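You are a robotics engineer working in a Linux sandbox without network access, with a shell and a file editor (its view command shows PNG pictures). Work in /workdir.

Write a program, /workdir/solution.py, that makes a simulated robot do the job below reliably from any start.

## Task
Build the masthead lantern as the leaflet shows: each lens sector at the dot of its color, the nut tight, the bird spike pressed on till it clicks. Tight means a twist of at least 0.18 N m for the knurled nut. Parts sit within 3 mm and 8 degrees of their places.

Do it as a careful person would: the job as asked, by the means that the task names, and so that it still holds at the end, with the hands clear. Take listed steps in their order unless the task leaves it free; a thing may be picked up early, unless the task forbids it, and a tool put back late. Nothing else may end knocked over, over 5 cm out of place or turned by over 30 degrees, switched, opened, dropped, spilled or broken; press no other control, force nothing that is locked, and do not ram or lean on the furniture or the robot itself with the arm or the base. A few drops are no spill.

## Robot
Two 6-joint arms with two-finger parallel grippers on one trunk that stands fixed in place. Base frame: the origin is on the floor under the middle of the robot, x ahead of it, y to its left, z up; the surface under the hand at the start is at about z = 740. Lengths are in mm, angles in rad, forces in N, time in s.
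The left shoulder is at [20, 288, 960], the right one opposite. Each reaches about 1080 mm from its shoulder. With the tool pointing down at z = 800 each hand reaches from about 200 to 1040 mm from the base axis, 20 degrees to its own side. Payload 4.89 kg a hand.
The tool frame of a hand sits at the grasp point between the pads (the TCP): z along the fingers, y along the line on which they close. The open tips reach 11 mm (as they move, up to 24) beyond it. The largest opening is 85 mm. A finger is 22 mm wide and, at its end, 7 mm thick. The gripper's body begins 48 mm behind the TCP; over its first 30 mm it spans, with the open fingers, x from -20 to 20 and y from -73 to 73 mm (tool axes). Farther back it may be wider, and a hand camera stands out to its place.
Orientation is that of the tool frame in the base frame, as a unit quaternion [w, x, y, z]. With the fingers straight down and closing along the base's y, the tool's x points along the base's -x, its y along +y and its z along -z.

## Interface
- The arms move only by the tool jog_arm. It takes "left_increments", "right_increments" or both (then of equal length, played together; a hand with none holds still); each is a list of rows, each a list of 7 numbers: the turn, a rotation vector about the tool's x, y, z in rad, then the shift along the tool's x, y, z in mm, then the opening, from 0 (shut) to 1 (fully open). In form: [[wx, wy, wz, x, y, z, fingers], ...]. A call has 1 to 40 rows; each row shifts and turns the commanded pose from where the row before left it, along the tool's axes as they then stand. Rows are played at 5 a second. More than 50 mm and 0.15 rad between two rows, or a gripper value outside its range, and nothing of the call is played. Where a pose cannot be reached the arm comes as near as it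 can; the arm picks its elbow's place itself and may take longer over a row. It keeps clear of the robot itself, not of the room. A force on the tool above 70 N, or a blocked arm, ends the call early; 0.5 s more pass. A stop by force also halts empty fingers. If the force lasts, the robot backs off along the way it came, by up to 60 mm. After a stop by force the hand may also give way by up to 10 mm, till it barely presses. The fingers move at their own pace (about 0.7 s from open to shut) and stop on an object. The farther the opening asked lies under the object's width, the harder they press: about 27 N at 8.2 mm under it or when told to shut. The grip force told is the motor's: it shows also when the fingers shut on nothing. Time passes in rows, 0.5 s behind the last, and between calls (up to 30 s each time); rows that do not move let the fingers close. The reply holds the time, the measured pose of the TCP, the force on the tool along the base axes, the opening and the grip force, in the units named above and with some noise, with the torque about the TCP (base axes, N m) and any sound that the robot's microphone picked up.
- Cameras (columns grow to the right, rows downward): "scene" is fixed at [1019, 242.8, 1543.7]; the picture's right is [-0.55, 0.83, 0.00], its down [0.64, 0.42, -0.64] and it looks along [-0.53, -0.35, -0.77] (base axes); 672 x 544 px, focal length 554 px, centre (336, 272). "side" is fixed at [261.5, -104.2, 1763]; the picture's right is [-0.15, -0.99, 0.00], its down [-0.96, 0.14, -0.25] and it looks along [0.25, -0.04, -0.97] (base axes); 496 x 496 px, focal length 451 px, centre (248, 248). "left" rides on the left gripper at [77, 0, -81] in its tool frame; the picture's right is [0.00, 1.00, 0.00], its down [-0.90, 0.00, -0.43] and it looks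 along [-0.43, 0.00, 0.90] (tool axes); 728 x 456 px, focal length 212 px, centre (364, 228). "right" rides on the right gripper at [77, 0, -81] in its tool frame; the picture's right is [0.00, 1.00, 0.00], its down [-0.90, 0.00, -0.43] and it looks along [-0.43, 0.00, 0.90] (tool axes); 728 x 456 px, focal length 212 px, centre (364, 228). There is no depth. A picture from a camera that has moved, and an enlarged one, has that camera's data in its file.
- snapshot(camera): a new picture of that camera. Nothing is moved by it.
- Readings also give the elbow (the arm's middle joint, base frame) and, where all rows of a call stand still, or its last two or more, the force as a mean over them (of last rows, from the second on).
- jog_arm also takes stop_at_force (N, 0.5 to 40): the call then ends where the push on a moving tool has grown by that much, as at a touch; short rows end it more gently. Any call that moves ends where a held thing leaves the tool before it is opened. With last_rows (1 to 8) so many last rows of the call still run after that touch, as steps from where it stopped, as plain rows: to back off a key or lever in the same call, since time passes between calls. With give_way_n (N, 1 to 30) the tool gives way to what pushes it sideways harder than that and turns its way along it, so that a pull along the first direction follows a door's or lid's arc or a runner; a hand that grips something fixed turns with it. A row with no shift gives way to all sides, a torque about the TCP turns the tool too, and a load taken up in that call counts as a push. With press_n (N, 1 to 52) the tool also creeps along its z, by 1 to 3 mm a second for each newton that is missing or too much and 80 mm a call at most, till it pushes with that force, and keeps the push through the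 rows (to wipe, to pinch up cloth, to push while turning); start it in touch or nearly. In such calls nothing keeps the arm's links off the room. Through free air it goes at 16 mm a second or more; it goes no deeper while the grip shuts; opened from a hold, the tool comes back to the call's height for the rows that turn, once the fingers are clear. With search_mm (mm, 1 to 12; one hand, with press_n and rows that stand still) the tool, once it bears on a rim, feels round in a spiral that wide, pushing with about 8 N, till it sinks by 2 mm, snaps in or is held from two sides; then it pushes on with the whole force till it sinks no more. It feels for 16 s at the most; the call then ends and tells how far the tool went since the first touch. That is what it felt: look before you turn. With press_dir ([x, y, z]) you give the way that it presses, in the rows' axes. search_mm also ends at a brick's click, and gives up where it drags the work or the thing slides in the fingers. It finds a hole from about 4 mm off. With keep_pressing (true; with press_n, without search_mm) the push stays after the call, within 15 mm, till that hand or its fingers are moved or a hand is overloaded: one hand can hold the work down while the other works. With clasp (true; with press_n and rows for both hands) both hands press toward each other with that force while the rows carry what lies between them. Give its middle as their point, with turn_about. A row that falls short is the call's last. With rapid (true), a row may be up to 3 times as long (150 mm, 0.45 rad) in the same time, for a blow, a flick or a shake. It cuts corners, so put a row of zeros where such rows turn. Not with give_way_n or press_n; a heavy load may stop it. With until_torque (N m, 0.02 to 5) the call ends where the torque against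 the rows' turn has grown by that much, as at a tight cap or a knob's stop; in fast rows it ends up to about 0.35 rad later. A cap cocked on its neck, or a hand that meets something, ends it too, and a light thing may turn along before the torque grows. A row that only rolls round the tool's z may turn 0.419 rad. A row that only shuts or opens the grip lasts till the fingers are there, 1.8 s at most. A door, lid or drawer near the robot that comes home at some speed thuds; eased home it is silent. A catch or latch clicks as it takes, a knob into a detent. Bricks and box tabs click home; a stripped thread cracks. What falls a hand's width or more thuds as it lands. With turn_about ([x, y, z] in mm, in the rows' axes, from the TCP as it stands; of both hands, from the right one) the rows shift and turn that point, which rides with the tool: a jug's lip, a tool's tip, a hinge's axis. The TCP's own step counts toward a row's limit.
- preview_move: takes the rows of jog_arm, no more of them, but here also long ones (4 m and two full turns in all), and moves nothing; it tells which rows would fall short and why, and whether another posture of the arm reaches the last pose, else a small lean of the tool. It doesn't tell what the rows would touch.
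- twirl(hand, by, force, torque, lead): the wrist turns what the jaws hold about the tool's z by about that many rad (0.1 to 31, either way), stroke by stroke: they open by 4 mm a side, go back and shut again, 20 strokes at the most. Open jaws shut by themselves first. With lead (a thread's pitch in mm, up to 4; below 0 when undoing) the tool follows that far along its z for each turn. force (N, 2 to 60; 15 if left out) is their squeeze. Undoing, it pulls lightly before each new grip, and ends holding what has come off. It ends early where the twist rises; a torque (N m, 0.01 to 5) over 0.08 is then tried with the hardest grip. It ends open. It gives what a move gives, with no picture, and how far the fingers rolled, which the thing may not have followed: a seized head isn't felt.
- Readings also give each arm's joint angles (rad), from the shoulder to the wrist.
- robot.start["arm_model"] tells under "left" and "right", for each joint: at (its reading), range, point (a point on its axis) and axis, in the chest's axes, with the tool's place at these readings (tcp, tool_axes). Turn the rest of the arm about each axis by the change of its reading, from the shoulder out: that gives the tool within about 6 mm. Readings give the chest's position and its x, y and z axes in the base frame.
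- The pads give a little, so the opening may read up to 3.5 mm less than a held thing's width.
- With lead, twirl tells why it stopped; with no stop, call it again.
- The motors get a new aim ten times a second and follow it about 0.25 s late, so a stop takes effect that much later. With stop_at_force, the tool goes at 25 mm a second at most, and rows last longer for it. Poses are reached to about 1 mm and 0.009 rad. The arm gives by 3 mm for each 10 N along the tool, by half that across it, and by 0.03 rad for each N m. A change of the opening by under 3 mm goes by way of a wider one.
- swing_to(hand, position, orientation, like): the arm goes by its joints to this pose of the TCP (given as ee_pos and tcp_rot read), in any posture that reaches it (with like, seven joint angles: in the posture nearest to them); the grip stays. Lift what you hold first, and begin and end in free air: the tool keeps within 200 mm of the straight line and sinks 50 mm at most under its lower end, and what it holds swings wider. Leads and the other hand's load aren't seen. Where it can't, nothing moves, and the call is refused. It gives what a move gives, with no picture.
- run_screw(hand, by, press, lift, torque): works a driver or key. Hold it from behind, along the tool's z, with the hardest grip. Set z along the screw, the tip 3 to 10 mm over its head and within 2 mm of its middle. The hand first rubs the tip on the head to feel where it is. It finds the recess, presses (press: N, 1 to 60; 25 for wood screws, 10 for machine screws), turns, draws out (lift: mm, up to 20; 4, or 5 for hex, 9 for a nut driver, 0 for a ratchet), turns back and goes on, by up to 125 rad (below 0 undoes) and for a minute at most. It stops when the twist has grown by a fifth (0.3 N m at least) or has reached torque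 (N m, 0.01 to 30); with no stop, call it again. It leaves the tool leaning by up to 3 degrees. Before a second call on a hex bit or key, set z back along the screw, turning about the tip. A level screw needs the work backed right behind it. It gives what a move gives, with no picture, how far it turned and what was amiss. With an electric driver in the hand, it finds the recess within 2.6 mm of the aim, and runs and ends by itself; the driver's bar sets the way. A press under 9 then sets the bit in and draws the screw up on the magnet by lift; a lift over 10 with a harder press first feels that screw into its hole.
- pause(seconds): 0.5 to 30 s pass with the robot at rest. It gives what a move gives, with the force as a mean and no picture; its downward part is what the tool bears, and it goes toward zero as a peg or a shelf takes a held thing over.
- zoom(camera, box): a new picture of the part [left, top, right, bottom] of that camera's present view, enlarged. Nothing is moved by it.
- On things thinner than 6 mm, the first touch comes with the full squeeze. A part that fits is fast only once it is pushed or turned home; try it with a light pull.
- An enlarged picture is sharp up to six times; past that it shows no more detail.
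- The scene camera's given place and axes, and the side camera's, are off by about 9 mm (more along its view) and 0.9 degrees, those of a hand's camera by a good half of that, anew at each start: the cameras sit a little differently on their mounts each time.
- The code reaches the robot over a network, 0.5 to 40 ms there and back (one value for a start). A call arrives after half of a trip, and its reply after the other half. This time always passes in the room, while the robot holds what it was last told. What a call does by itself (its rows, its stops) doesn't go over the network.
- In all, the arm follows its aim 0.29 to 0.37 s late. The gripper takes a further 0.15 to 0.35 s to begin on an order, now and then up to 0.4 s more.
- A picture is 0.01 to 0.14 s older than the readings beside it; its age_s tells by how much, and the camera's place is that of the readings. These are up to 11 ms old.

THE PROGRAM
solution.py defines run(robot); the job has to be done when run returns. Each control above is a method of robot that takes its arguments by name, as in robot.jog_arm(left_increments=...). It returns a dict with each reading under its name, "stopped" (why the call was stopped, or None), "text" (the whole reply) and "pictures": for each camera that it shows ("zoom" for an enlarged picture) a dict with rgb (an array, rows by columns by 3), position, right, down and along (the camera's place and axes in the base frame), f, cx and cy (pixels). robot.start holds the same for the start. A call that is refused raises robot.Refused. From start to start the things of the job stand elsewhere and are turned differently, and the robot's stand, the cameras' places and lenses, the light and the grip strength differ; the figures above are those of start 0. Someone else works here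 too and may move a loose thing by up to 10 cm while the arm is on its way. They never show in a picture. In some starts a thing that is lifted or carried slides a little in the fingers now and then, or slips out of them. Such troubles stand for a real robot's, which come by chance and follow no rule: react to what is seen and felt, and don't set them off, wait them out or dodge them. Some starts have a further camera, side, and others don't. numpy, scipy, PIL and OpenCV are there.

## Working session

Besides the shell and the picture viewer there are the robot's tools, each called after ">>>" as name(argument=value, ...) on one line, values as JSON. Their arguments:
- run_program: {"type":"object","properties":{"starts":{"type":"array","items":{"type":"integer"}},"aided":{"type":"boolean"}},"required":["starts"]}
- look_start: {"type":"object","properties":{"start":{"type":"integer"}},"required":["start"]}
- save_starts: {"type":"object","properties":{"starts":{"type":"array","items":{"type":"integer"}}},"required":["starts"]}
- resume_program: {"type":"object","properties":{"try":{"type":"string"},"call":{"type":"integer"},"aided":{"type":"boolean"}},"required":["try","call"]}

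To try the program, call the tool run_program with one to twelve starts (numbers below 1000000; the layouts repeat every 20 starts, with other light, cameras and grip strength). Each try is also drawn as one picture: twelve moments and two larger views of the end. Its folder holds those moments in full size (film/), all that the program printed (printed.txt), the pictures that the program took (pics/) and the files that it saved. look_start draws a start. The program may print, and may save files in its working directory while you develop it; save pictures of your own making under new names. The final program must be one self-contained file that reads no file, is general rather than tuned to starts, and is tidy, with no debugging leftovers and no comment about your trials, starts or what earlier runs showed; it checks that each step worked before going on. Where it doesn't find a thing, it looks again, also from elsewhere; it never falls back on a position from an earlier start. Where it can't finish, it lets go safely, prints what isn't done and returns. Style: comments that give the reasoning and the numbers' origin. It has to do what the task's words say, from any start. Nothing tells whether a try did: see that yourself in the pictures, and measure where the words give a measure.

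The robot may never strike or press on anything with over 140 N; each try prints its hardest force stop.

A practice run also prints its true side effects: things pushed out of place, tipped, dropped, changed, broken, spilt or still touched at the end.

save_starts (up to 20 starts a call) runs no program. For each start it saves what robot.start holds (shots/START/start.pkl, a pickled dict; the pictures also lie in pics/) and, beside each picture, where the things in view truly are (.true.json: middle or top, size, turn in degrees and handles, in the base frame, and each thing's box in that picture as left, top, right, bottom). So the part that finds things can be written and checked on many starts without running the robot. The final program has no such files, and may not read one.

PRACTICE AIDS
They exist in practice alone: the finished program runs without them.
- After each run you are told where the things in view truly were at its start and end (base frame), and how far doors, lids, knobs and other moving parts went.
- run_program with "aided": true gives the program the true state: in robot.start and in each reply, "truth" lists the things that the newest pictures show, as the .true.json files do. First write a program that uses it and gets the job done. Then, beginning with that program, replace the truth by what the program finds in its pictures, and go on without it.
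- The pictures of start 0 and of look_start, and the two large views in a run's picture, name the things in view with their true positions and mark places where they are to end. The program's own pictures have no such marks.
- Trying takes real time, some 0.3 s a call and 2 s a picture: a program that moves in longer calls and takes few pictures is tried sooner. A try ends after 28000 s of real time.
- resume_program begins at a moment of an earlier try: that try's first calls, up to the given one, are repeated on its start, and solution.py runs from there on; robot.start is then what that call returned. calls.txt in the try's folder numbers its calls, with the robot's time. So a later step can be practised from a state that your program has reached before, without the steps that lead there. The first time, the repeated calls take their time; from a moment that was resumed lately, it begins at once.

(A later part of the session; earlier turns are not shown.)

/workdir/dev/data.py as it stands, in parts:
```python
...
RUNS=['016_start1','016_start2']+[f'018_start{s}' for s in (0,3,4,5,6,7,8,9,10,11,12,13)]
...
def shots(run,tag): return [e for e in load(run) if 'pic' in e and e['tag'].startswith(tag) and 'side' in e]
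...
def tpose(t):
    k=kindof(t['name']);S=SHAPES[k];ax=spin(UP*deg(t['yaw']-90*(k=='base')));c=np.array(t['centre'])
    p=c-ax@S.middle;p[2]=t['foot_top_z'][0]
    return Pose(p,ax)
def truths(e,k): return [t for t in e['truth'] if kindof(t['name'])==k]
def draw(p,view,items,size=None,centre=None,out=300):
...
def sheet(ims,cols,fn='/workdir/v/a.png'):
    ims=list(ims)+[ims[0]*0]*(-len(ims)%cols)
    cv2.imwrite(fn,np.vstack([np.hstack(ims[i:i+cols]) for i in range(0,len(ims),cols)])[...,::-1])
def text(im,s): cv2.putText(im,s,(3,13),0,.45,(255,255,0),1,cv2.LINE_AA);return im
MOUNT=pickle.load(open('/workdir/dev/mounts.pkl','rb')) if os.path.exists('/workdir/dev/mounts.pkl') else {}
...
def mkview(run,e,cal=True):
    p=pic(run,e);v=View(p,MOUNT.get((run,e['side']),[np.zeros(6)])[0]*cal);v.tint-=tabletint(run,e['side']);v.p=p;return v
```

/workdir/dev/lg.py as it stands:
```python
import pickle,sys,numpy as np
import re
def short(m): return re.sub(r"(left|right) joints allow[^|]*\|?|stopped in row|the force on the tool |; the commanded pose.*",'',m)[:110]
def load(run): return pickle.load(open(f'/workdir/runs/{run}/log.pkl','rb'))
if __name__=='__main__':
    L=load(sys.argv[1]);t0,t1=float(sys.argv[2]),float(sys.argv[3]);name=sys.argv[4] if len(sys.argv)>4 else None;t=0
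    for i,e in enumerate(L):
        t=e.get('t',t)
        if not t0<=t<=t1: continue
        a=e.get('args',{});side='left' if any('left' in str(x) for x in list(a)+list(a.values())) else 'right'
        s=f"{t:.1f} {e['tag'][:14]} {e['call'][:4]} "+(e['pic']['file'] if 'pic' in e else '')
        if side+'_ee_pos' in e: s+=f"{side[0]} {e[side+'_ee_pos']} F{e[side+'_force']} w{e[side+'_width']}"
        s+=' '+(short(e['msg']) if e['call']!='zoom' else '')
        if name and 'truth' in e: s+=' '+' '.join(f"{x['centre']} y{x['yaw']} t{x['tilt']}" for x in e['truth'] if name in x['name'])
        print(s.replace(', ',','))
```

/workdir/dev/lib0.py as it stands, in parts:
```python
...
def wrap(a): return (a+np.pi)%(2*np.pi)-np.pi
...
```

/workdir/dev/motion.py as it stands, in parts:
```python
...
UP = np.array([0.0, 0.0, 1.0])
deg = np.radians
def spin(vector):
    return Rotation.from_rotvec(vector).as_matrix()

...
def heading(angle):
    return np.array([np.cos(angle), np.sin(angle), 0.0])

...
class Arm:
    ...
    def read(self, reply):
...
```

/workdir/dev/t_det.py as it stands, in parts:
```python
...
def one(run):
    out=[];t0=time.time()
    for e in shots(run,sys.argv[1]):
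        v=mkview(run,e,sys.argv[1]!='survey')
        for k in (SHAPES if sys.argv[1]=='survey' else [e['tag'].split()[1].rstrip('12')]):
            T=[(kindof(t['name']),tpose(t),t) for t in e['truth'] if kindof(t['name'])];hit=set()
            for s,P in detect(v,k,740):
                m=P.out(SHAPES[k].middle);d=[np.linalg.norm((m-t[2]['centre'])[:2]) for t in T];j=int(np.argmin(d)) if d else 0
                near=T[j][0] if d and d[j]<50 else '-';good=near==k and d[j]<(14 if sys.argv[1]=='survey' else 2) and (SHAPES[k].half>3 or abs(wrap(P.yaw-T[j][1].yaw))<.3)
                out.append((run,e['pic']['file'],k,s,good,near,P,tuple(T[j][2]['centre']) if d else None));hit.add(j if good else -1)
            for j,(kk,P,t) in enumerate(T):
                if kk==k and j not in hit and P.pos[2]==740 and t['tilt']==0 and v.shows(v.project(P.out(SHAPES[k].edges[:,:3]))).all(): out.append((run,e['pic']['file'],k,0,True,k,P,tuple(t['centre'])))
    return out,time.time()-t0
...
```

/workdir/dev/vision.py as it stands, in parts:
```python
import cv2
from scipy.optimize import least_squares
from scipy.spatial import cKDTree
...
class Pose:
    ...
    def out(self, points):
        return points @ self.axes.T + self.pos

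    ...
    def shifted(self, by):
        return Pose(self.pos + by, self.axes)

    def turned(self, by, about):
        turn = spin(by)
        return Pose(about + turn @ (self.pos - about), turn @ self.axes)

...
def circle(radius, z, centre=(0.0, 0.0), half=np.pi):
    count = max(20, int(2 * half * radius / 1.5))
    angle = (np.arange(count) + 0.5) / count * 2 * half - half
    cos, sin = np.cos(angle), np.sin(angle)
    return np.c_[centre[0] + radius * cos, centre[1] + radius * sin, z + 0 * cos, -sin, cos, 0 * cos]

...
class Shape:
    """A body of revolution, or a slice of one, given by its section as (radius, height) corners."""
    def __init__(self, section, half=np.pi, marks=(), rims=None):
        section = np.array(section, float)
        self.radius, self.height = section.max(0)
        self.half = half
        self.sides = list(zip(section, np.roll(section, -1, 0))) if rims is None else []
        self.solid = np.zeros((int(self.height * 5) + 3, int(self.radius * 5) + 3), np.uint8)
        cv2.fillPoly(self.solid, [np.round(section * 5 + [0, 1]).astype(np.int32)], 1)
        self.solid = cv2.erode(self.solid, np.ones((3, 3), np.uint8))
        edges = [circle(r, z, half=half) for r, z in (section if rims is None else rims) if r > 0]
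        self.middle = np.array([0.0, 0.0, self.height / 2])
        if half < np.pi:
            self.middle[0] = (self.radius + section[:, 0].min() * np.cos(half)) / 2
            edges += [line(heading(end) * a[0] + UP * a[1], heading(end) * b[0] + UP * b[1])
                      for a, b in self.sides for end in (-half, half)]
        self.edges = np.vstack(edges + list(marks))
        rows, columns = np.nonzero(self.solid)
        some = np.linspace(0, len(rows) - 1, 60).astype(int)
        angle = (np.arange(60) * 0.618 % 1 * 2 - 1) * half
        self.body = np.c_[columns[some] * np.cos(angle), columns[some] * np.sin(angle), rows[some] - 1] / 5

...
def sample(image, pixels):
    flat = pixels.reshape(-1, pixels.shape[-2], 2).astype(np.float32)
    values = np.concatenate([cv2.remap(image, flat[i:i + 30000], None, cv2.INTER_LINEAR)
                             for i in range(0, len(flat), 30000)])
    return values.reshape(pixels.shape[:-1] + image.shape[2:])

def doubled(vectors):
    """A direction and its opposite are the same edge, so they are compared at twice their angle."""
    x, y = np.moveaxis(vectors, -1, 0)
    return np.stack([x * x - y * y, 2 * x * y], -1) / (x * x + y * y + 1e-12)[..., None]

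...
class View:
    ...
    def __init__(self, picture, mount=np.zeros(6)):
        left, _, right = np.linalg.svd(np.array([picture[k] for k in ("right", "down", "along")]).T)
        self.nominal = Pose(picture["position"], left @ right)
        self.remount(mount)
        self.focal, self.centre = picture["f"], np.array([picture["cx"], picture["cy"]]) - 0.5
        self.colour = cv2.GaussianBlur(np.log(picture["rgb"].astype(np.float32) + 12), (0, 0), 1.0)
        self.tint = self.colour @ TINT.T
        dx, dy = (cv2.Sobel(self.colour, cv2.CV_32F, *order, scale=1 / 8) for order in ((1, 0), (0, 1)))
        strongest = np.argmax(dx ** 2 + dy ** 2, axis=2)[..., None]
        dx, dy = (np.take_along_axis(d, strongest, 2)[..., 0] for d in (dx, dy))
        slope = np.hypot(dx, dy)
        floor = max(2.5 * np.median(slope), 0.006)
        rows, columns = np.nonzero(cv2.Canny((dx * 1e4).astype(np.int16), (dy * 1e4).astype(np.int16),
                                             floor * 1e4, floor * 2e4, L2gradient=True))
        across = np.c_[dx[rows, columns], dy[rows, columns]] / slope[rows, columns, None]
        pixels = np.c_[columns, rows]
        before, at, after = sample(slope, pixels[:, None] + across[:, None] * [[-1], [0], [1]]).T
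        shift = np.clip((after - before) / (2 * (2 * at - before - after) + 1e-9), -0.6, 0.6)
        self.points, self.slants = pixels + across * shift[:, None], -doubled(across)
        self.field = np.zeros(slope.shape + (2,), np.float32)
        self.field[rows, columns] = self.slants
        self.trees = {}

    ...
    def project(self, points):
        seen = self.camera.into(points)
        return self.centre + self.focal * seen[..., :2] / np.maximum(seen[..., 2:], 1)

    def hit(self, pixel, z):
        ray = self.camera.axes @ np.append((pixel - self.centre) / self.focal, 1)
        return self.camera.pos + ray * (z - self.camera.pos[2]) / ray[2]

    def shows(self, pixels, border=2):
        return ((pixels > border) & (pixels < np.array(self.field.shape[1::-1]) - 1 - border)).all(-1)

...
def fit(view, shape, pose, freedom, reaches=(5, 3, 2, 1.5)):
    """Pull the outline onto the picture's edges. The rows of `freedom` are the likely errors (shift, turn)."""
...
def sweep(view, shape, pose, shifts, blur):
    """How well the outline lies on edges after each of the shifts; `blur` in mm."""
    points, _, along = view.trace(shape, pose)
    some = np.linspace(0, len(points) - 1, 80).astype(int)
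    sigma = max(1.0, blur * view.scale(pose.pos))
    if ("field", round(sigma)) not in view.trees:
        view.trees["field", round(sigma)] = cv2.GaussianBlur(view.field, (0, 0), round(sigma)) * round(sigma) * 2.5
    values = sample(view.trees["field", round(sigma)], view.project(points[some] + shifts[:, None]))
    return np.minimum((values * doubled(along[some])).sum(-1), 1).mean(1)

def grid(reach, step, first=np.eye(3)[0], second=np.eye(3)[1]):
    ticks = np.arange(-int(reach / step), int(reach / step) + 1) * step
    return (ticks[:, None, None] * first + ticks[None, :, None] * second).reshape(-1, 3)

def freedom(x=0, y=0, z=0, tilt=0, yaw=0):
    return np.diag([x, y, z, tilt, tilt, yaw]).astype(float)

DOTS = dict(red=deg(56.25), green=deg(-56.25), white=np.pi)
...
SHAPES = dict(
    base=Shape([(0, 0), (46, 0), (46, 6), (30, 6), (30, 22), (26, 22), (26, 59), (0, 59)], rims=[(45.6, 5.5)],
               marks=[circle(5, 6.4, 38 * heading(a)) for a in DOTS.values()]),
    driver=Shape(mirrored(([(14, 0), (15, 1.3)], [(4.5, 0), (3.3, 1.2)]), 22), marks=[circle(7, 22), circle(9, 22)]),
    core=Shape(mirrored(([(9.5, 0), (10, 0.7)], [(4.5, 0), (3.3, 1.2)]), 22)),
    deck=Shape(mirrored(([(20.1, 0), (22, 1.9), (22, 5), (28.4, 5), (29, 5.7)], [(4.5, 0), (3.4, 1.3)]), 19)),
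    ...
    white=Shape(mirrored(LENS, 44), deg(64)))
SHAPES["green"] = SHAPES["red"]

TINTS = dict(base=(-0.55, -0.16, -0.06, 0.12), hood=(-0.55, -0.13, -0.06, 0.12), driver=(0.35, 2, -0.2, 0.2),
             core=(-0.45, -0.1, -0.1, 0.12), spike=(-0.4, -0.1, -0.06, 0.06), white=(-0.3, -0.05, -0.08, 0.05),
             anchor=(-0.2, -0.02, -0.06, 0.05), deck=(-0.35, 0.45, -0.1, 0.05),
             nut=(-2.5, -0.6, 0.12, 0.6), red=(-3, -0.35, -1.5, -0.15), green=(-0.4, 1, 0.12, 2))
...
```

View /workdir/start0/pics/000_scene.png

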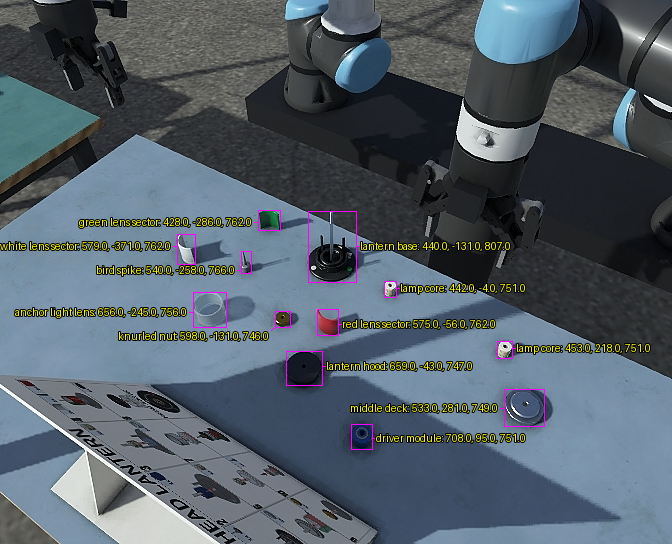

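```bash
cd /workdir/dev; cat > t_miss.py <<'E'
from data import *
R=pickle.load(open('det.pkl','rb'))
g={}
for r in R:
    if r[4]:
        key=r[0],r[1],r[7]
        if key not in g or r[3]>g[key][3]: g[key]=r
bad=[r for r in g.values() if r[3]<0.42]
ims=[]
for r in bad[:40]:
    e=[e for e in shots(r[0],sys.argv[1]) if e['pic']['file']==r[1]][0]
    v=mkview(r[0],e);k=r[2];P=r[6]
    im=draw(v.p,v,[],60 if k in('base',) else 40,P.out(SHAPES[k].middle),180)
    tint=np.median(sample(v.tint,v.project(P.out(SHAPES[k].body))),axis=0)
    text(im,f'{r[0][9:]} {k} {r[3]:.2f}');cv2.putText(im,'%.2f %.2f'%tuple(tint),(3,175),0,.45,(255,255,0),1,cv2.LINE_AA);ims.append(im)
print(len(bad));sheet(ims,7)
E
python t_miss.py survey
```

```text
33
```

View /workdir/v/a.png

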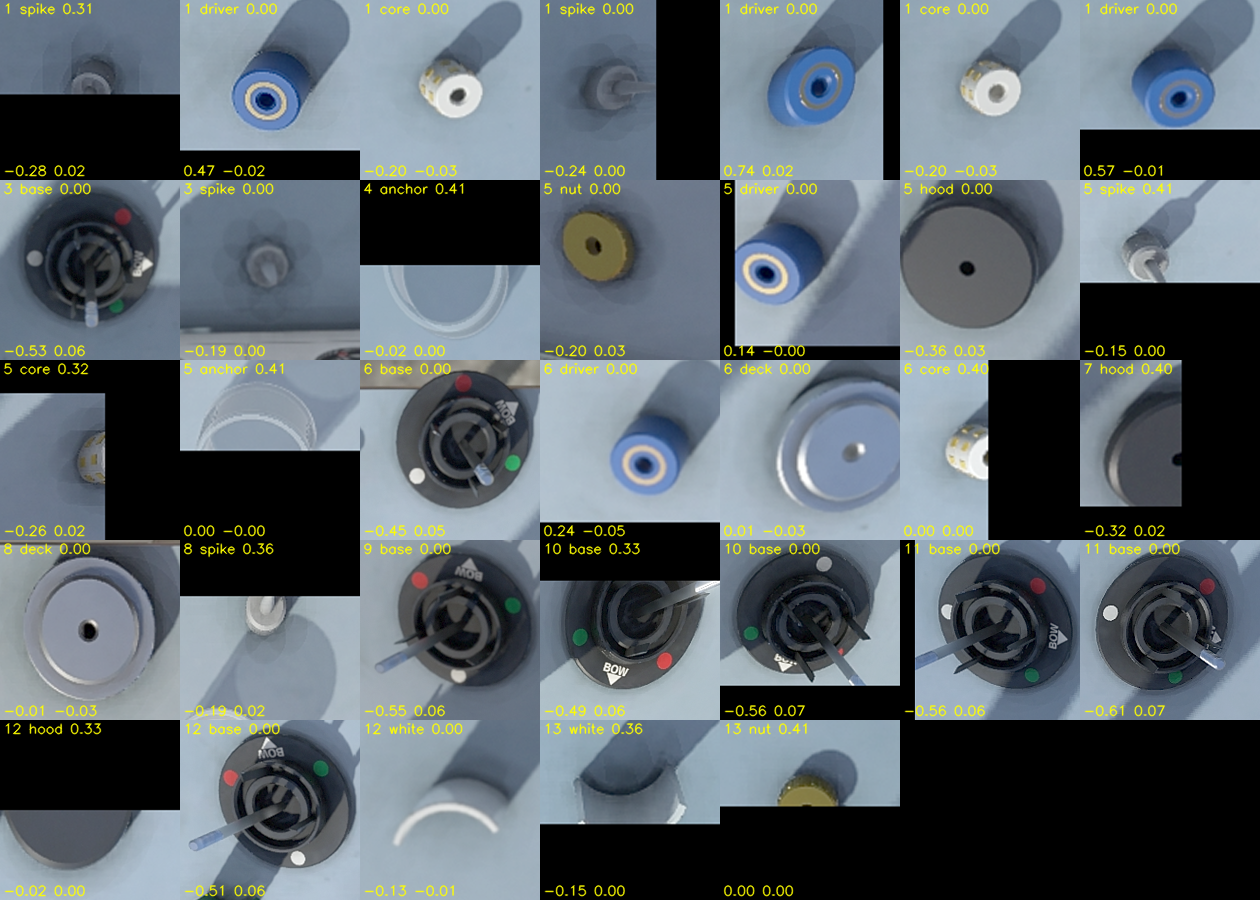

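```bash
cd /workdir/dev; python - <<'E'
s=open('vision.py').read()
s=s.replace("""        edges = [circle(r, z, half=half) for r, z in (section if rims is None else rims) if r > 0]
""","""        self.rims = [(r, z) for r, z in (section if rims is None else rims) if r > 0]
        edges = [circle(r, z, half=half) for r, z in self.rims]
""")
s=s.replace("""        self.points, self.slants = pixels + across * shift[:, None], -doubled(across)
""","""        self.points, self.along = pixels + across * shift[:, None], across[:, ::-1] * [1, -1]
        self.slants = doubled(self.along)
""")
s=s.replace("""    def hit(self, pixel, z):
        ray = self.camera.axes @ np.append((pixel - self.centre) / self.focal, 1)
        return self.camera.pos + ray * (z - self.camera.pos[2]) / ray[2]
""","""    def hit(self, pixels, z):
        rays = (pixels - self.centre) / self.focal @ self.camera.axes.T[:2] + self.camera.axes[:, 2]
        return self.camera.pos + rays * (z - self.camera.pos[2]) / np.minimum(rays[..., 2:], -0.01)
""")
i=s.index("TINTS = dict(")
s=s[:i]+'''TINTS = dict(base=(-0.9, -0.12, -0.06, 0.15), hood=(-0.7, -0.12, -0.06, 0.12), driver=(0.3, 2, -0.2, 0.2),
             core=(-0.45, -0.08, -0.1, 0.12), spike=(-0.4, -0.08, -0.06, 0.06), white=(-0.3, -0.04, -0.08, 0.05),
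             anchor=(-0.2, 0.03, -0.06, 0.05), deck=(-0.35, 0.45, -0.1, 0.05),
             nut=(-2.5, -0.6, 0.12, 0.6), red=(-3, -0.35, -1.5, -0.15), green=(-0.4, 1, 0.12, 2))
DOT_SHAPE = Shape([(0, 0), (30, 0), (30, 22), (26, 22), (26, 59), (0, 59)], rims=[],
                  marks=[circle(5, 6.4, 38 * heading(a)) for a in DOTS.values()])

def tinted(tint, kind):
    low, high, least, most = TINTS[kind]
    return (tint[..., 0] > low) & (tint[..., 0] < high) & (tint[..., 1] > least) & (tint[..., 1] < most)

def bare(tint):
    return (np.abs(tint) < [0.1, 0.05]).all(-1)

def blobs(view, kind, table_z):
    """Middle pixel and size in mm of each patch of this kind's tint that stands out from the table around it."""
    scale = view.scale(view.hit(np.array(view.tint.shape[1::-1]) / 2, table_z))
    if "foreground" not in view.cache:
        small = cv2.resize(view.tint, None, fx=0.2 / scale, fy=0.2 / scale, interpolation=cv2.INTER_AREA)
        table = bare(small).astype(np.float32)
        share = cv2.GaussianBlur(table, (0, 0), 6)
        around = cv2.GaussianBlur(small * table[..., None], (0, 0), 6) / (share[..., None] + 0.02)
        around, share = (cv2.resize(a, view.tint.shape[1::-1]) for a in (around, share))
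        differs = np.linalg.norm(cv2.GaussianBlur(view.tint, (0, 0), 0.6 * scale) - around, axis=2)
        view.cache["foreground"] = (differs > 0.045) & (share > 0.2)
    mask = (view.cache["foreground"] & tinted(view.tint, kind)).astype(np.uint8)
    mask = cv2.morphologyEx(mask, cv2.MORPH_CLOSE, np.ones((int(4 * scale) | 1,) * 2, np.uint8))
    for left, top, wide, high, area in cv2.connectedComponentsWithStats(mask)[2][1:]:
        if area > 30 * scale ** 2 and 10 < max(wide, high) / scale < 110:
            yield np.array([left + wide / 2, top + high / 2]), max(wide, high) / scale

def ring_centres(view, shape, pose, table_z):
    """Hough vote: every edge points at the two places where the axis would be if it were one of the shape's rims."""
    cell, cells = 1.5, 600
    corner = view.hit(np.array(view.tint.shape[1::-1]) / 2, table_z)[:2] - cell * cells / 2
    votes = np.zeros(cells * cells)
    for radius, z in shape.rims:
        z = table_z + pose.out(UP * z)[2]
        points = view.hit(view.points, z)[:, :2]
        along = view.hit(view.points + view.along, z)[:, :2] - points
        length = np.linalg.norm(along, axis=1)
        for side in (-radius, radius):
            index = np.round((points + along[:, ::-1] * [side, -side] / length[:, None] - corner) / cell).astype(int)
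            inside = ((index >= 0) & (index < cells)).all(1)
            votes += np.bincount(index[inside] @ [cells, 1], length[inside], cells * cells)
    votes = cv2.GaussianBlur(votes.reshape(cells, cells), (0, 0), 1.2)
    peaks = np.argwhere((votes == cv2.dilate(votes, np.ones((9, 9)))) & (votes > 0))
    peaks = peaks[np.argsort(-votes[tuple(peaks.T)])]
    return np.c_[corner + cell * peaks, np.full(len(peaks), table_z)]

def surrounded(view, spots, radius):
    """Parts stand on bare table; the parts printed on the leaflet have paper around them."""
    pixels = view.project(spots[:, None] + circle(radius + 12, 0)[:, :3])
    shown = view.shows(pixels)
    return (bare(sample(view.tint, pixels)) & shown).sum(1) > 0.4 * np.maximum(shown.sum(1), shown.shape[1] / 2)

def resting(kind, fallen):
    """The ways a part can lie on a table, its middle over the origin, each with the turns worth trying."""
    shape = SHAPES[kind]
    around = deg(np.arange(0, 360, 10))
    ways = [(0, around if shape.half < np.pi else [0])]
    if fallen and shape.half < np.pi:
        ways += [(np.pi / 2, around[:18]), (-np.pi / 2, around[:18])]
    elif fallen and kind != "base":
        ways += [(np.pi, [0])] * (kind in ("driver", "hood")) + [(np.pi / 2, around)]
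    for pitch, turns in ways:
        axes = spin([0, pitch, 0])
        middle = axes @ shape.middle
        pose = Pose([-middle[0], -middle[1], -(shape.edges[:, :3] @ axes[2]).min()], axes)
        yield [pose.turned(UP * turn, 0 * UP) for turn in turns]

def settle_on_table(view, kind, pose):
    """The pose refined, and the share of its outline that the picture bears out (0 if its colour is wrong)."""
    shape = SHAPES[kind]
    turns = shape.half < np.pi or abs(pose.axes[2, 2]) < 0.9
    pose, support = fit(view, shape, pose, freedom(2, 2, yaw=0.1 * turns))
    if kind == "base":
        return read_dots(view, pose)
    pixels = view.project(pose.out(shape.body))
    pixels = pixels[view.shows(pixels)]
    return pose, support * (len(pixels) > 30 and tinted(np.median(sample(view.tint, pixels), axis=0), kind))

def read_dots(view, pose):
    """Turn the base till its red, green and white dots lie on patches of these colours, then fit their outlines."""
    yaws = deg(np.arange(0, 360, 2))
    angles = yaws[:, None] + list(DOTS.values())
    points = pose.pos + 6.4 * UP + 38 * np.stack([np.cos(angles), np.sin(angles), 0 * angles], -1)
    pixels = view.project(points[:, :, None] + circle(2, 0)[::4, :3])
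    tint, light = sample(view.tint, pixels), sample(view.colour, pixels).mean(-1)
    light -= np.median(light)
    seen = np.stack([tinted(tint[:, 0], "red"), tinted(tint[:, 1], "green"),
                     (light[:, 2] > 0.5) & (np.abs(tint[:, 2, :, 1]) < 0.12)], 1) & view.shows(pixels)
    score = cv2.blur(np.tile(seen.mean(2) @ [1, 1, 0.8], 3)[None], (3, 1))[0, len(yaws):2 * len(yaws)]
    pose = Pose(pose.pos, spin(UP * yaws[np.argmax(score)]))
    pose, support = fit(view, SHAPES["base"], pose, freedom(2, 2, yaw=0.05))
    return fit(view, DOT_SHAPE, pose, freedom(0.7, 0.7, yaw=0.03), (3, 2, 1.5))[0], support * (score.max() > 1.3)

def detect(view, kind, table_z, fallen=False, allowed=lambda spots: np.ones(len(spots), bool)):
    """Every (support, pose) at which a part of this kind may be resting on the table, the best first."""
    shape, found = SHAPES[kind], []
    for poses in resting(kind, fallen):
        if len(poses) == 1:
            spots, reaches = ring_centres(view, shape, poses[0], table_z)[:300], [0] * 300
        else:
            patches = list(blobs(view, kind, table_z))
            middle = poses[0].out(shape.middle)[2]
            spots = np.array([view.hit(pixel, table_z + middle) - UP * middle for pixel, _ in patches]).reshape(-1, 3)
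            reaches = [abs(size / 2 - shape.radius) + 10 for _, size in patches]
        if not len(spots):
            continue
        for index in np.flatnonzero(allowed(spots) & surrounded(view, spots, shape.radius))[:8]:
            shifts = grid(reaches[index], 1.5)
            scores = np.array([sweep(view, shape, pose.shifted(spots[index]), shifts, 1.0) for pose in poses])
            which, where = np.unravel_index(np.argmax(scores), scores.shape)
            pose, support = settle_on_table(view, kind, poses[which].shifted(spots[index] + shifts[where]))
            if support > 0.3:
                found.append((support, pose))
    return sorted(found, key=lambda item: -item[0])
'''
s=s.replace("self.trees","self.cache").replace("view.trees","view.cache")
open('vision.py','w').write(s)
s=open('t_det.py').read()
s=s.replace("mkview(run,e,sys.argv[1]!='survey')","mkview(run,e)").replace("(14 if sys.argv[1]=='survey' else 2)","(22 if (run,e['side']) not in MOUNT else 5 if sys.argv[1]=='survey' else 2)")
s=s.replace("(SHAPES[k].half>3 or","(SHAPES[k].half>3 and k!='base' or")
open('t_det.py','w').write(s)
E
time python t_det.py survey; python t_miss.py survey
```

```text
[56, 60, 56, 54, 81, 58, 68, 67, 56, 42, 59, 48, 47, 75]
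base 25 [0.49 0.5  0.51 0.52 0.53 0.53] med 0.73 | false 2 0.39base 0.34base
driver 33 [0.   0.37 0.46 0.7  0.7  0.7 ] med 0.78 | false 1 0.83driver
core 56 [0.   0.41 0.42 0.47 0.53 0.63] med 0.79 | false 57 0.78core 0.53spike 0.51spike 0.47spike 0.46spike 0.46spike 0.46spike
deck 29 [0.45 0.58 0.59 0.62 0.64 0.65] med 0.78 | false 46 0.52hood 0.50anchor 0.49hood 0.49anchor 0.47anchor 0.47hood 0.46hood
anchor 26 [0.45 0.54 0.57 0.58 0.59 0.64] med 0.78 | false 36 0.60deck 0.59deck 0.58deck 0.58deck 0.57deck 0.56deck 0.56deck
hood 30 [0.4  0.41 0.44 0.48 0.48 0.53] med 0.70 | false 21 0.47nut 0.45hood 0.40white 0.38base 0.35hood 0.34hood 0.34base
nut 27 [0.6  0.63 0.68 0.71 0.71 0.71] med 0.78 | false 0 
spike 32 [0.41 0.48 0.49 0.51 0.51 0.53] med 0.64 | false 37 0.75driver 0.51spike 0.42hood 0.38deck 0.38- 0.37white 0.37-
red 24 [0.42 0.6  0.66 0.66 0.67 0.68] med 0.74 | false 0 
white 29 [0.   0.   0.38 0.42 0.48 0.48] med 0.67 | false 153 0.81anchor 0.77anchor 0.75anchor 0.73anchor 0.70anchor 0.70anchor 0.69anchor
green 25 [0.   0.48 0.53 0.55 0.57 0.58] med 0.73 | false 2 0.72green 0.50green
12
real	7m56.300s
user	13m45.051s
sys	0m6.236s
```

View /workdir/v/a.png

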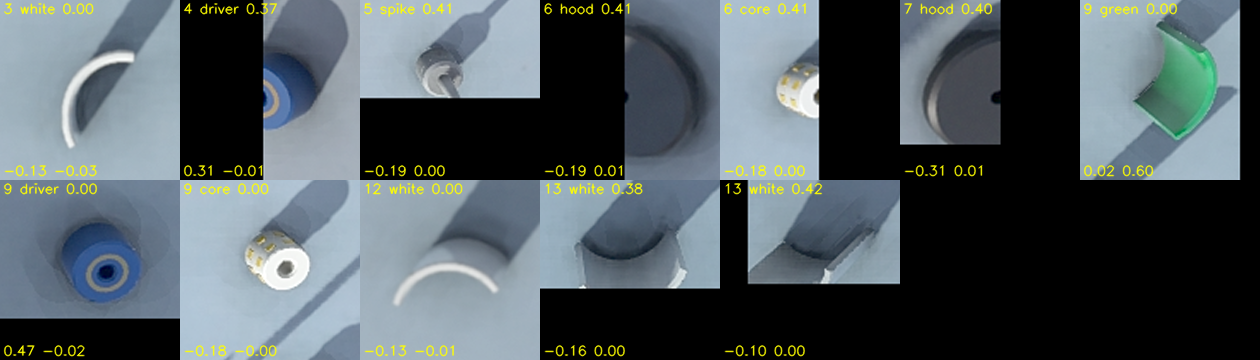

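```bash
cd /workdir/dev; python - <<'E'
s=open('vision.py').read()
s=s.replace("""        middle = axes @ shape.middle
        pose = Pose([-middle[0]""","""        middle = axes @ shape.middle * bool(pitch)
        pose = Pose([-middle[0]""")
s=s.replace("""        if len(poses) == 1:
            spots, reaches = ring_centres(view, shape, poses[0], table_z)[:300], [0] * 300""","""        if abs(poses[0].axes[2, 2]) > 0.9:
            spots, reaches = ring_centres(view, shape, poses[0], table_z)[:300], [3 * (len(poses) > 1)] * 300""")
open('vision.py','w').write(s)
E
cat > t_prof.py <<'E'
from data import *
import cProfile,pstats
cv2.setNumThreads(1)
run='018_start3';es=shots(run,'survey')
def f():
    for e in es[1:4]:
        v=mkview(run,e)
        for k in SHAPES: detect(v,k,740)
cProfile.run('f()','/tmp/p');pstats.Stats('/tmp/p').sort_stats('cumtime').print_stats(16)
E
python t_prof.py | tail -22 | cut -c1-130
```

```text
   Ordered by: cumulative time
   List reduced from 228 to 16 due to restriction <16>

   ncalls  tottime  percall  cumtime  percall filename:lineno(function)
        1    0.000    0.000   22.793   22.793 {built-in method builtins.exec}
        1    0.000    0.000   22.793   22.793 <string>:1(<module>)
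        1    0.001    0.001   22.793   22.793 /workdir/dev/t_prof.py:5(f)
       33    0.053    0.002   22.448    0.680 /workdir/dev/vision.py:327(detect)
     4320    0.471    0.000   12.758    0.003 /workdir/dev/vision.py:152(trace)
     4320    3.799    0.001   11.352    0.003 /workdir/dev/vision.py:78(outline)
     2784    0.443    0.000   10.162    0.004 /workdir/dev/vision.py:191(sweep)
      264    0.018    0.000    9.954    0.038 /workdir/dev/vision.py:301(settle_on_table)
      312    0.753    0.002    9.766    0.031 /workdir/dev/vision.py:170(fit)
     4320    4.009    0.001    5.081    0.001 /workdir/dev/vision.py:72(contains)
     5208    1.685    0.000    3.021    0.001 /workdir/dev/vision.py:161(nearest)
       33    1.134    0.034    1.923    0.058 /workdir/dev/vision.py:261(ring_centres)
     7995    0.482    0.000    1.089    0.000 /workdir/dev/vision.py:101(doubled)
    12945    0.730    0.000    1.043    0.000 /workdir/dev/vision.py:138(project)
     4922    0.139    0.000    1.031    0.000 /workdir/dev/vision.py:43(line)
    50763    0.969    0.000    0.969    0.000 {method 'reduce' of 'numpy.ufunc' objects}
```

```bash
cd /workdir/dev; python - <<'E'
s=open('vision.py').read()
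i=s.index("def detect(")
s=s[:i]+'''def candidates(view, kind, poses, table_z, allowed):
    """Spots worth a closer look, each with the poses to try there and how far off it may be."""
    shape = SHAPES[kind]
    if abs(poses[0].axes[2, 2]) < 0.9:
        middle = poses[0].out(shape.middle)[2]
        for pixel, size in blobs(view, kind, table_z):
            spot = view.hit(pixel, table_z + middle) - UP * middle
            if allowed(spot) and surrounded(view, spot, shape.radius):
                yield spot, poses, abs(size / 2 - shape.radius) + 10
        return
    bodies = np.array([pose.out(shape.body) for pose in poses])
    for spot in ring_centres(view, shape, poses[0], table_z)[:100]:
        share = tinted(sample(view.tint, view.project(spot + bodies)), kind).mean(1)
        likely = [poses[i] for i in np.argsort(-share)[:8] if share[i] > 0.35]
        if likely and allowed(likely[0].out(shape.middle) + spot) and surrounded(view, spot, shape.radius):
            yield spot, likely, 3

def detect(view, kind, table_z, fallen=False, allowed=lambda spot: True):
    """Every (support, pose) at which a part of this kind may be resting on the table, the best first."""
    shape, found = SHAPES[kind], []
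    for way in resting(kind, fallen):
        for spot, poses, reach in islice(candidates(view, kind, way, table_z, allowed), 5):
            shifts = grid(reach, 1.5)
            scores = np.array([sweep(view, shape, pose.shifted(spot), shifts, 1.0) for pose in poses])
            which, where = np.unravel_index(np.argmax(scores), scores.shape)
            if scores[which, where] > 0.15:
                pose, support = settle_on_table(view, kind, poses[which].shifted(spot + shifts[where]))
                found += [(support, pose)] * bool(support > 0.3)
    return sorted(found, key=lambda item: -item[0])
'''
s=s.replace('''def surrounded(view, spots, radius):''','''def surrounded(view, spot, radius):''').replace("view.project(spots[:, None] + circle(radius + 12, 0)[:, :3])","view.project(spot + circle(radius + 12, 0)[:, :3])")
s=s.replace("& shown).sum(1) > 0.4 * np.maximum(shown.sum(1), shown.shape[1] / 2)","& shown).sum() > 0.4 * max(shown.sum(), len(shown) / 2)")
s=s.replace("import cv2\n","from itertools import islice\nimport cv2\n",1)
open('vision.py','w').write(s)
E
python t_prof.py | tail -22 | head -12| cut -c1-130; time python t_det.py survey
```

```text
   Ordered by: cumulative time
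   List reduced from 220 to 16 due to restriction <16>

   ncalls  tottime  percall  cumtime  percall filename:lineno(function)
        1    0.000    0.000    3.118    3.118 {built-in method builtins.exec}
        1    0.000    0.000    3.118    3.118 <string>:1(<module>)
        1    0.001    0.001    3.118    3.118 /workdir/dev/t_prof.py:5(f)
       33    0.005    0.000    2.856    0.087 /workdir/dev/vision.py:345(detect)
      127    0.038    0.000    1.404    0.011 /workdir/dev/vision.py:328(candidates)
       33    0.582    0.018    1.079    0.033 /workdir/dev/vision.py:262(ring_centres)
       37    0.002    0.000    0.886    0.024 /workdir/dev/vision.py:302(settle_on_table)
       37    0.062    0.002    0.874    0.024 /workdir/dev/vision.py:171(fit)
[17, 19, 18, 15, 19, 15, 18, 16, 16, 12, 15, 13, 13, 13]
base 25 [0.   0.5  0.51 0.51 0.52 0.53] med 0.61 | false 3 0.37base 0.36base 0.31base
driver 33 [0.   0.38 0.46 0.69 0.69 0.7 ] med 0.78 | false 3 0.83driver 0.35driver 0.31driver
core 56 [0.   0.4  0.42 0.47 0.53 0.63] med 0.79 | false 52 0.77core 0.53spike 0.53spike 0.49spike 0.49spike 0.48spike 0.48spike
deck 29 [0.45 0.57 0.59 0.62 0.64 0.65] med 0.78 | false 48 0.52hood 0.50anchor 0.49hood 0.49anchor 0.48anchor 0.48anchor 0.47hood
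anchor 26 [0.45 0.54 0.57 0.58 0.59 0.63] med 0.78 | false 41 0.63deck 0.60deck 0.59deck 0.59deck 0.58deck 0.57deck 0.54deck
hood 30 [0.39 0.4  0.44 0.48 0.58 0.6 ] med 0.70 | false 20 0.45hood 0.41white 0.39base 0.39base 0.35hood 0.34hood 0.34hood
nut 27 [0.6  0.63 0.68 0.71 0.71 0.71] med 0.78 | false 0 
spike 32 [0.41 0.49 0.49 0.51 0.51 0.53] med 0.64 | false 45 0.42- 0.42hood 0.40- 0.39- 0.39- 0.38- 0.37deck
red 23 [0.6  0.66 0.67 0.67 0.68 0.68] med 0.74 | false 4 0.41red 0.34red 0.33red 0.33red
white 28 [0.38 0.49 0.49 0.53 0.54 0.56] med 0.67 | false 180 0.80anchor 0.78anchor 0.77anchor 0.73anchor 0.73anchor 0.70anchor 0.69anchor
green 27 [0.   0.35 0.48 0.53 0.54 0.56] med 0.73 | false 6 0.72green 0.37green 0.36green 0.36green 0.34green 0.31green
real	2m5.914s
user	3m43.860s
sys	0m1.972s
```

```bash
cd /workdir/dev; cat > t_base.py <<'E'
from data import *
from multiprocessing import Pool
cv2.setNumThreads(1)
def one(run):
    out=[]
    for e in shots(run,sys.argv[1]):
        if (run,e['side']) not in MOUNT or not truths(e,'base'): continue
        v=mkview(run,e);T=tpose(truths(e,'base')[0])
        f=detect(v,'base',740,allowed=lambda s:np.linalg.norm((s-T.pos)[:2])<130)
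        s,P=f[0] if f else (0,T)
        im=draw(v.p,v,[(SHAPES['base'],P)],60,T.pos,250)
        out.append((run,e['tag'],s,(P.pos-T.pos)[:2],np.degrees(wrap(P.yaw-T.yaw)),text(im,f"{run[9:]} {e['tag']} {s:.2f} {np.linalg.norm(P.pos-T.pos):.1f}")))
    return out
with Pool(2) as p: R=sum(p.map(one,RUNS),[])
for tag in sorted({r[1] for r in R}):
    r=[x for x in R if x[1]==tag];ok=[x for x in r if x[2]>0]
    print(tag,len(r),len(ok),'sup',np.percentile([x[2] for x in ok] or [0],[0,50]),'err',np.percentile([np.linalg.norm(x[3]) for x in ok] or [0],[50,90,100]),'yaw',np.percentile([abs(x[4]) for x in ok] or [0],[50,100]))
bad=[r for r in R if r[2]<.45 or np.linalg.norm(r[3])>1.3]
print(len(bad));sheet([r[5] for r in bad[::max(1,len(bad)//15)][:15]],5)
E
python t_base.py base
```

```text
base anchor 12 9 sup [0.47 0.53] err [1.73 2.12 2.2 ] yaw [0.46 2.46]
base core1 13 13 sup [0.45 0.53] err [1.22 1.86 2.49] yaw [0.62 2.34]
base core2 14 2 sup [0.49 0.6 ] err [1.27 2.06 2.25] yaw [0.86 1.44]
base deck 14 11 sup [0.34 0.51] err [1.22 2.   2.07] yaw [1.   4.45]
base driver 14 14 sup [0.37 0.54] err [1.36 2.58 3.28] yaw [1.36 4.19]
base green 14 14 sup [0.36 0.49] err [1.37 2.39 2.69] yaw [0.83 3.09]
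base hood 14 12 sup [0.35 0.46] err [0.96 1.73 2.79] yaw [1.88 3.31]
base nut 13 10 sup [0.43 0.5 ] err [1.38 1.68 1.83] yaw [0.82 4.01]
base red 13 13 sup [0.4  0.48] err [1.3  2.73 2.99] yaw [1.1  2.74]
base spike 6 6 sup [0.43 0.49] err [0.98 1.54 1.6 ] yaw [1.19 4.23]
base white 13 11 sup [0.42 0.56] err [1.33 2.52 2.99] yaw [0.74 4.67]
93
```

View /workdir/v/a.png

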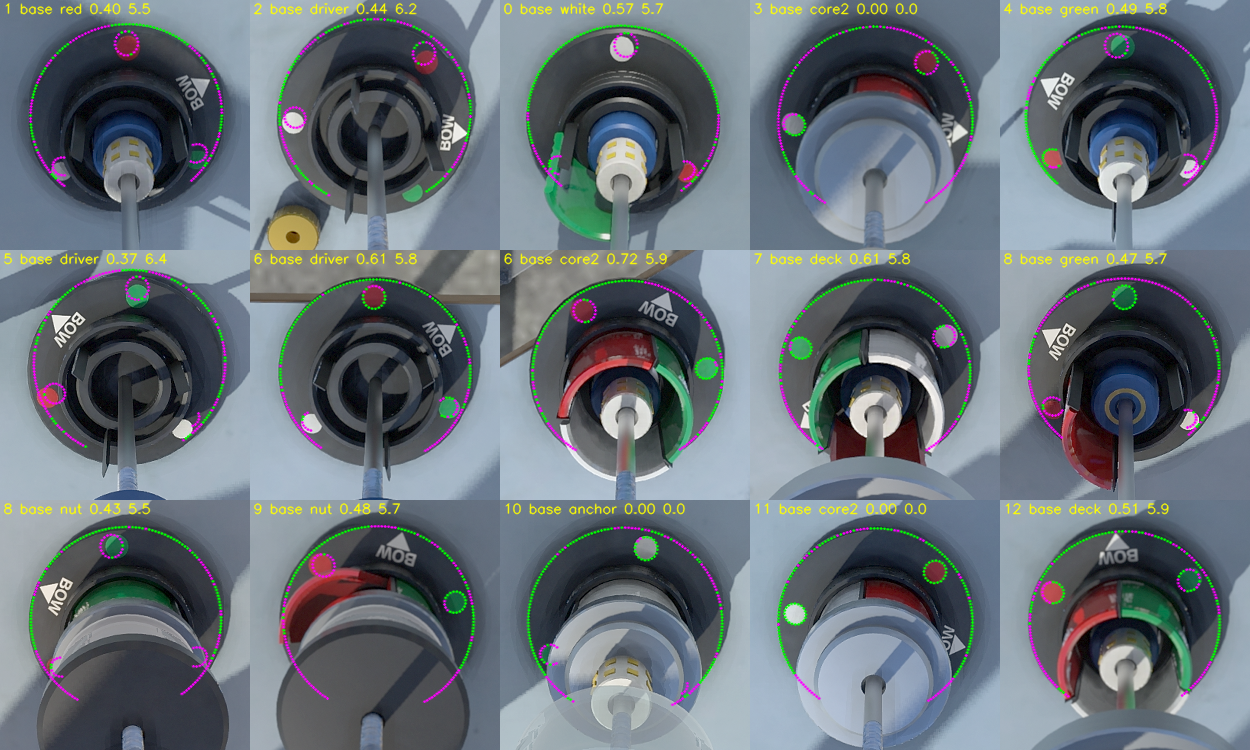

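```bash
cd /workdir/dev; python - <<'E'
s=open('vision.py').read()
s=s.replace("""        self.edges = np.vstack(edges + list(marks))
""","""        self.edges = np.vstack(edges + list(marks))
        self.hull = np.vstack([circle(r, z, half=half)[:, :3] for r, z in section])
""")
s=s.replace("-(shape.edges[:, :3] @ axes[2]).min()","-(shape.hull @ axes[2]).min()")
s=s.replace('''SHAPES["green"] = SHAPES["red"]
''','''SHAPES["green"] = SHAPES["red"]
SHAPES["base"].body = circle(41, 6)[:, :3]
''')
open('vision.py','w').write(s)
E
sed -i 's/len(bad)\/\/15)\]\[:15\]/len(bad)\/\/10)][:10]/' t_base.py; python t_base.py base
```

```text
base anchor 12 10 sup [0.67 0.73] err [0.54 0.81 0.93] yaw [0.22 0.56]
base core1 13 13 sup [0.47 0.85] err [0.88 1.49 1.92] yaw [0.39 2.99]
base core2 14 11 sup [0.44 0.72] err [0.71 1.82 2.34] yaw [0.45 2.55]
base deck 14 14 sup [0.71 0.84] err [0.61 0.83 1.15] yaw [0.33 1.46]
base driver 14 14 sup [0.67 0.86] err [0.57 1.05 1.1 ] yaw [0.36 1.49]
base green 14 14 sup [0.46 0.78] err [0.68 1.06 3.05] yaw [0.53 3.58]
base hood 14 13 sup [0.54 0.69] err [0.81 1.31 1.77] yaw [0.33 4.44]
base nut 13 11 sup [0.34 0.7 ] err [0.6  1.05 2.36] yaw [0.36 4.49]
base red 13 13 sup [0.48 0.73] err [0.89 1.5  2.88] yaw [0.56 2.49]
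base spike 6 6 sup [0.41 0.71] err [0.86 1.62 2.2 ] yaw [0.49 0.93]
base white 13 12 sup [0.52 0.71] err [0.88 1.25 2.29] yaw [0.54 2.75]
22
```

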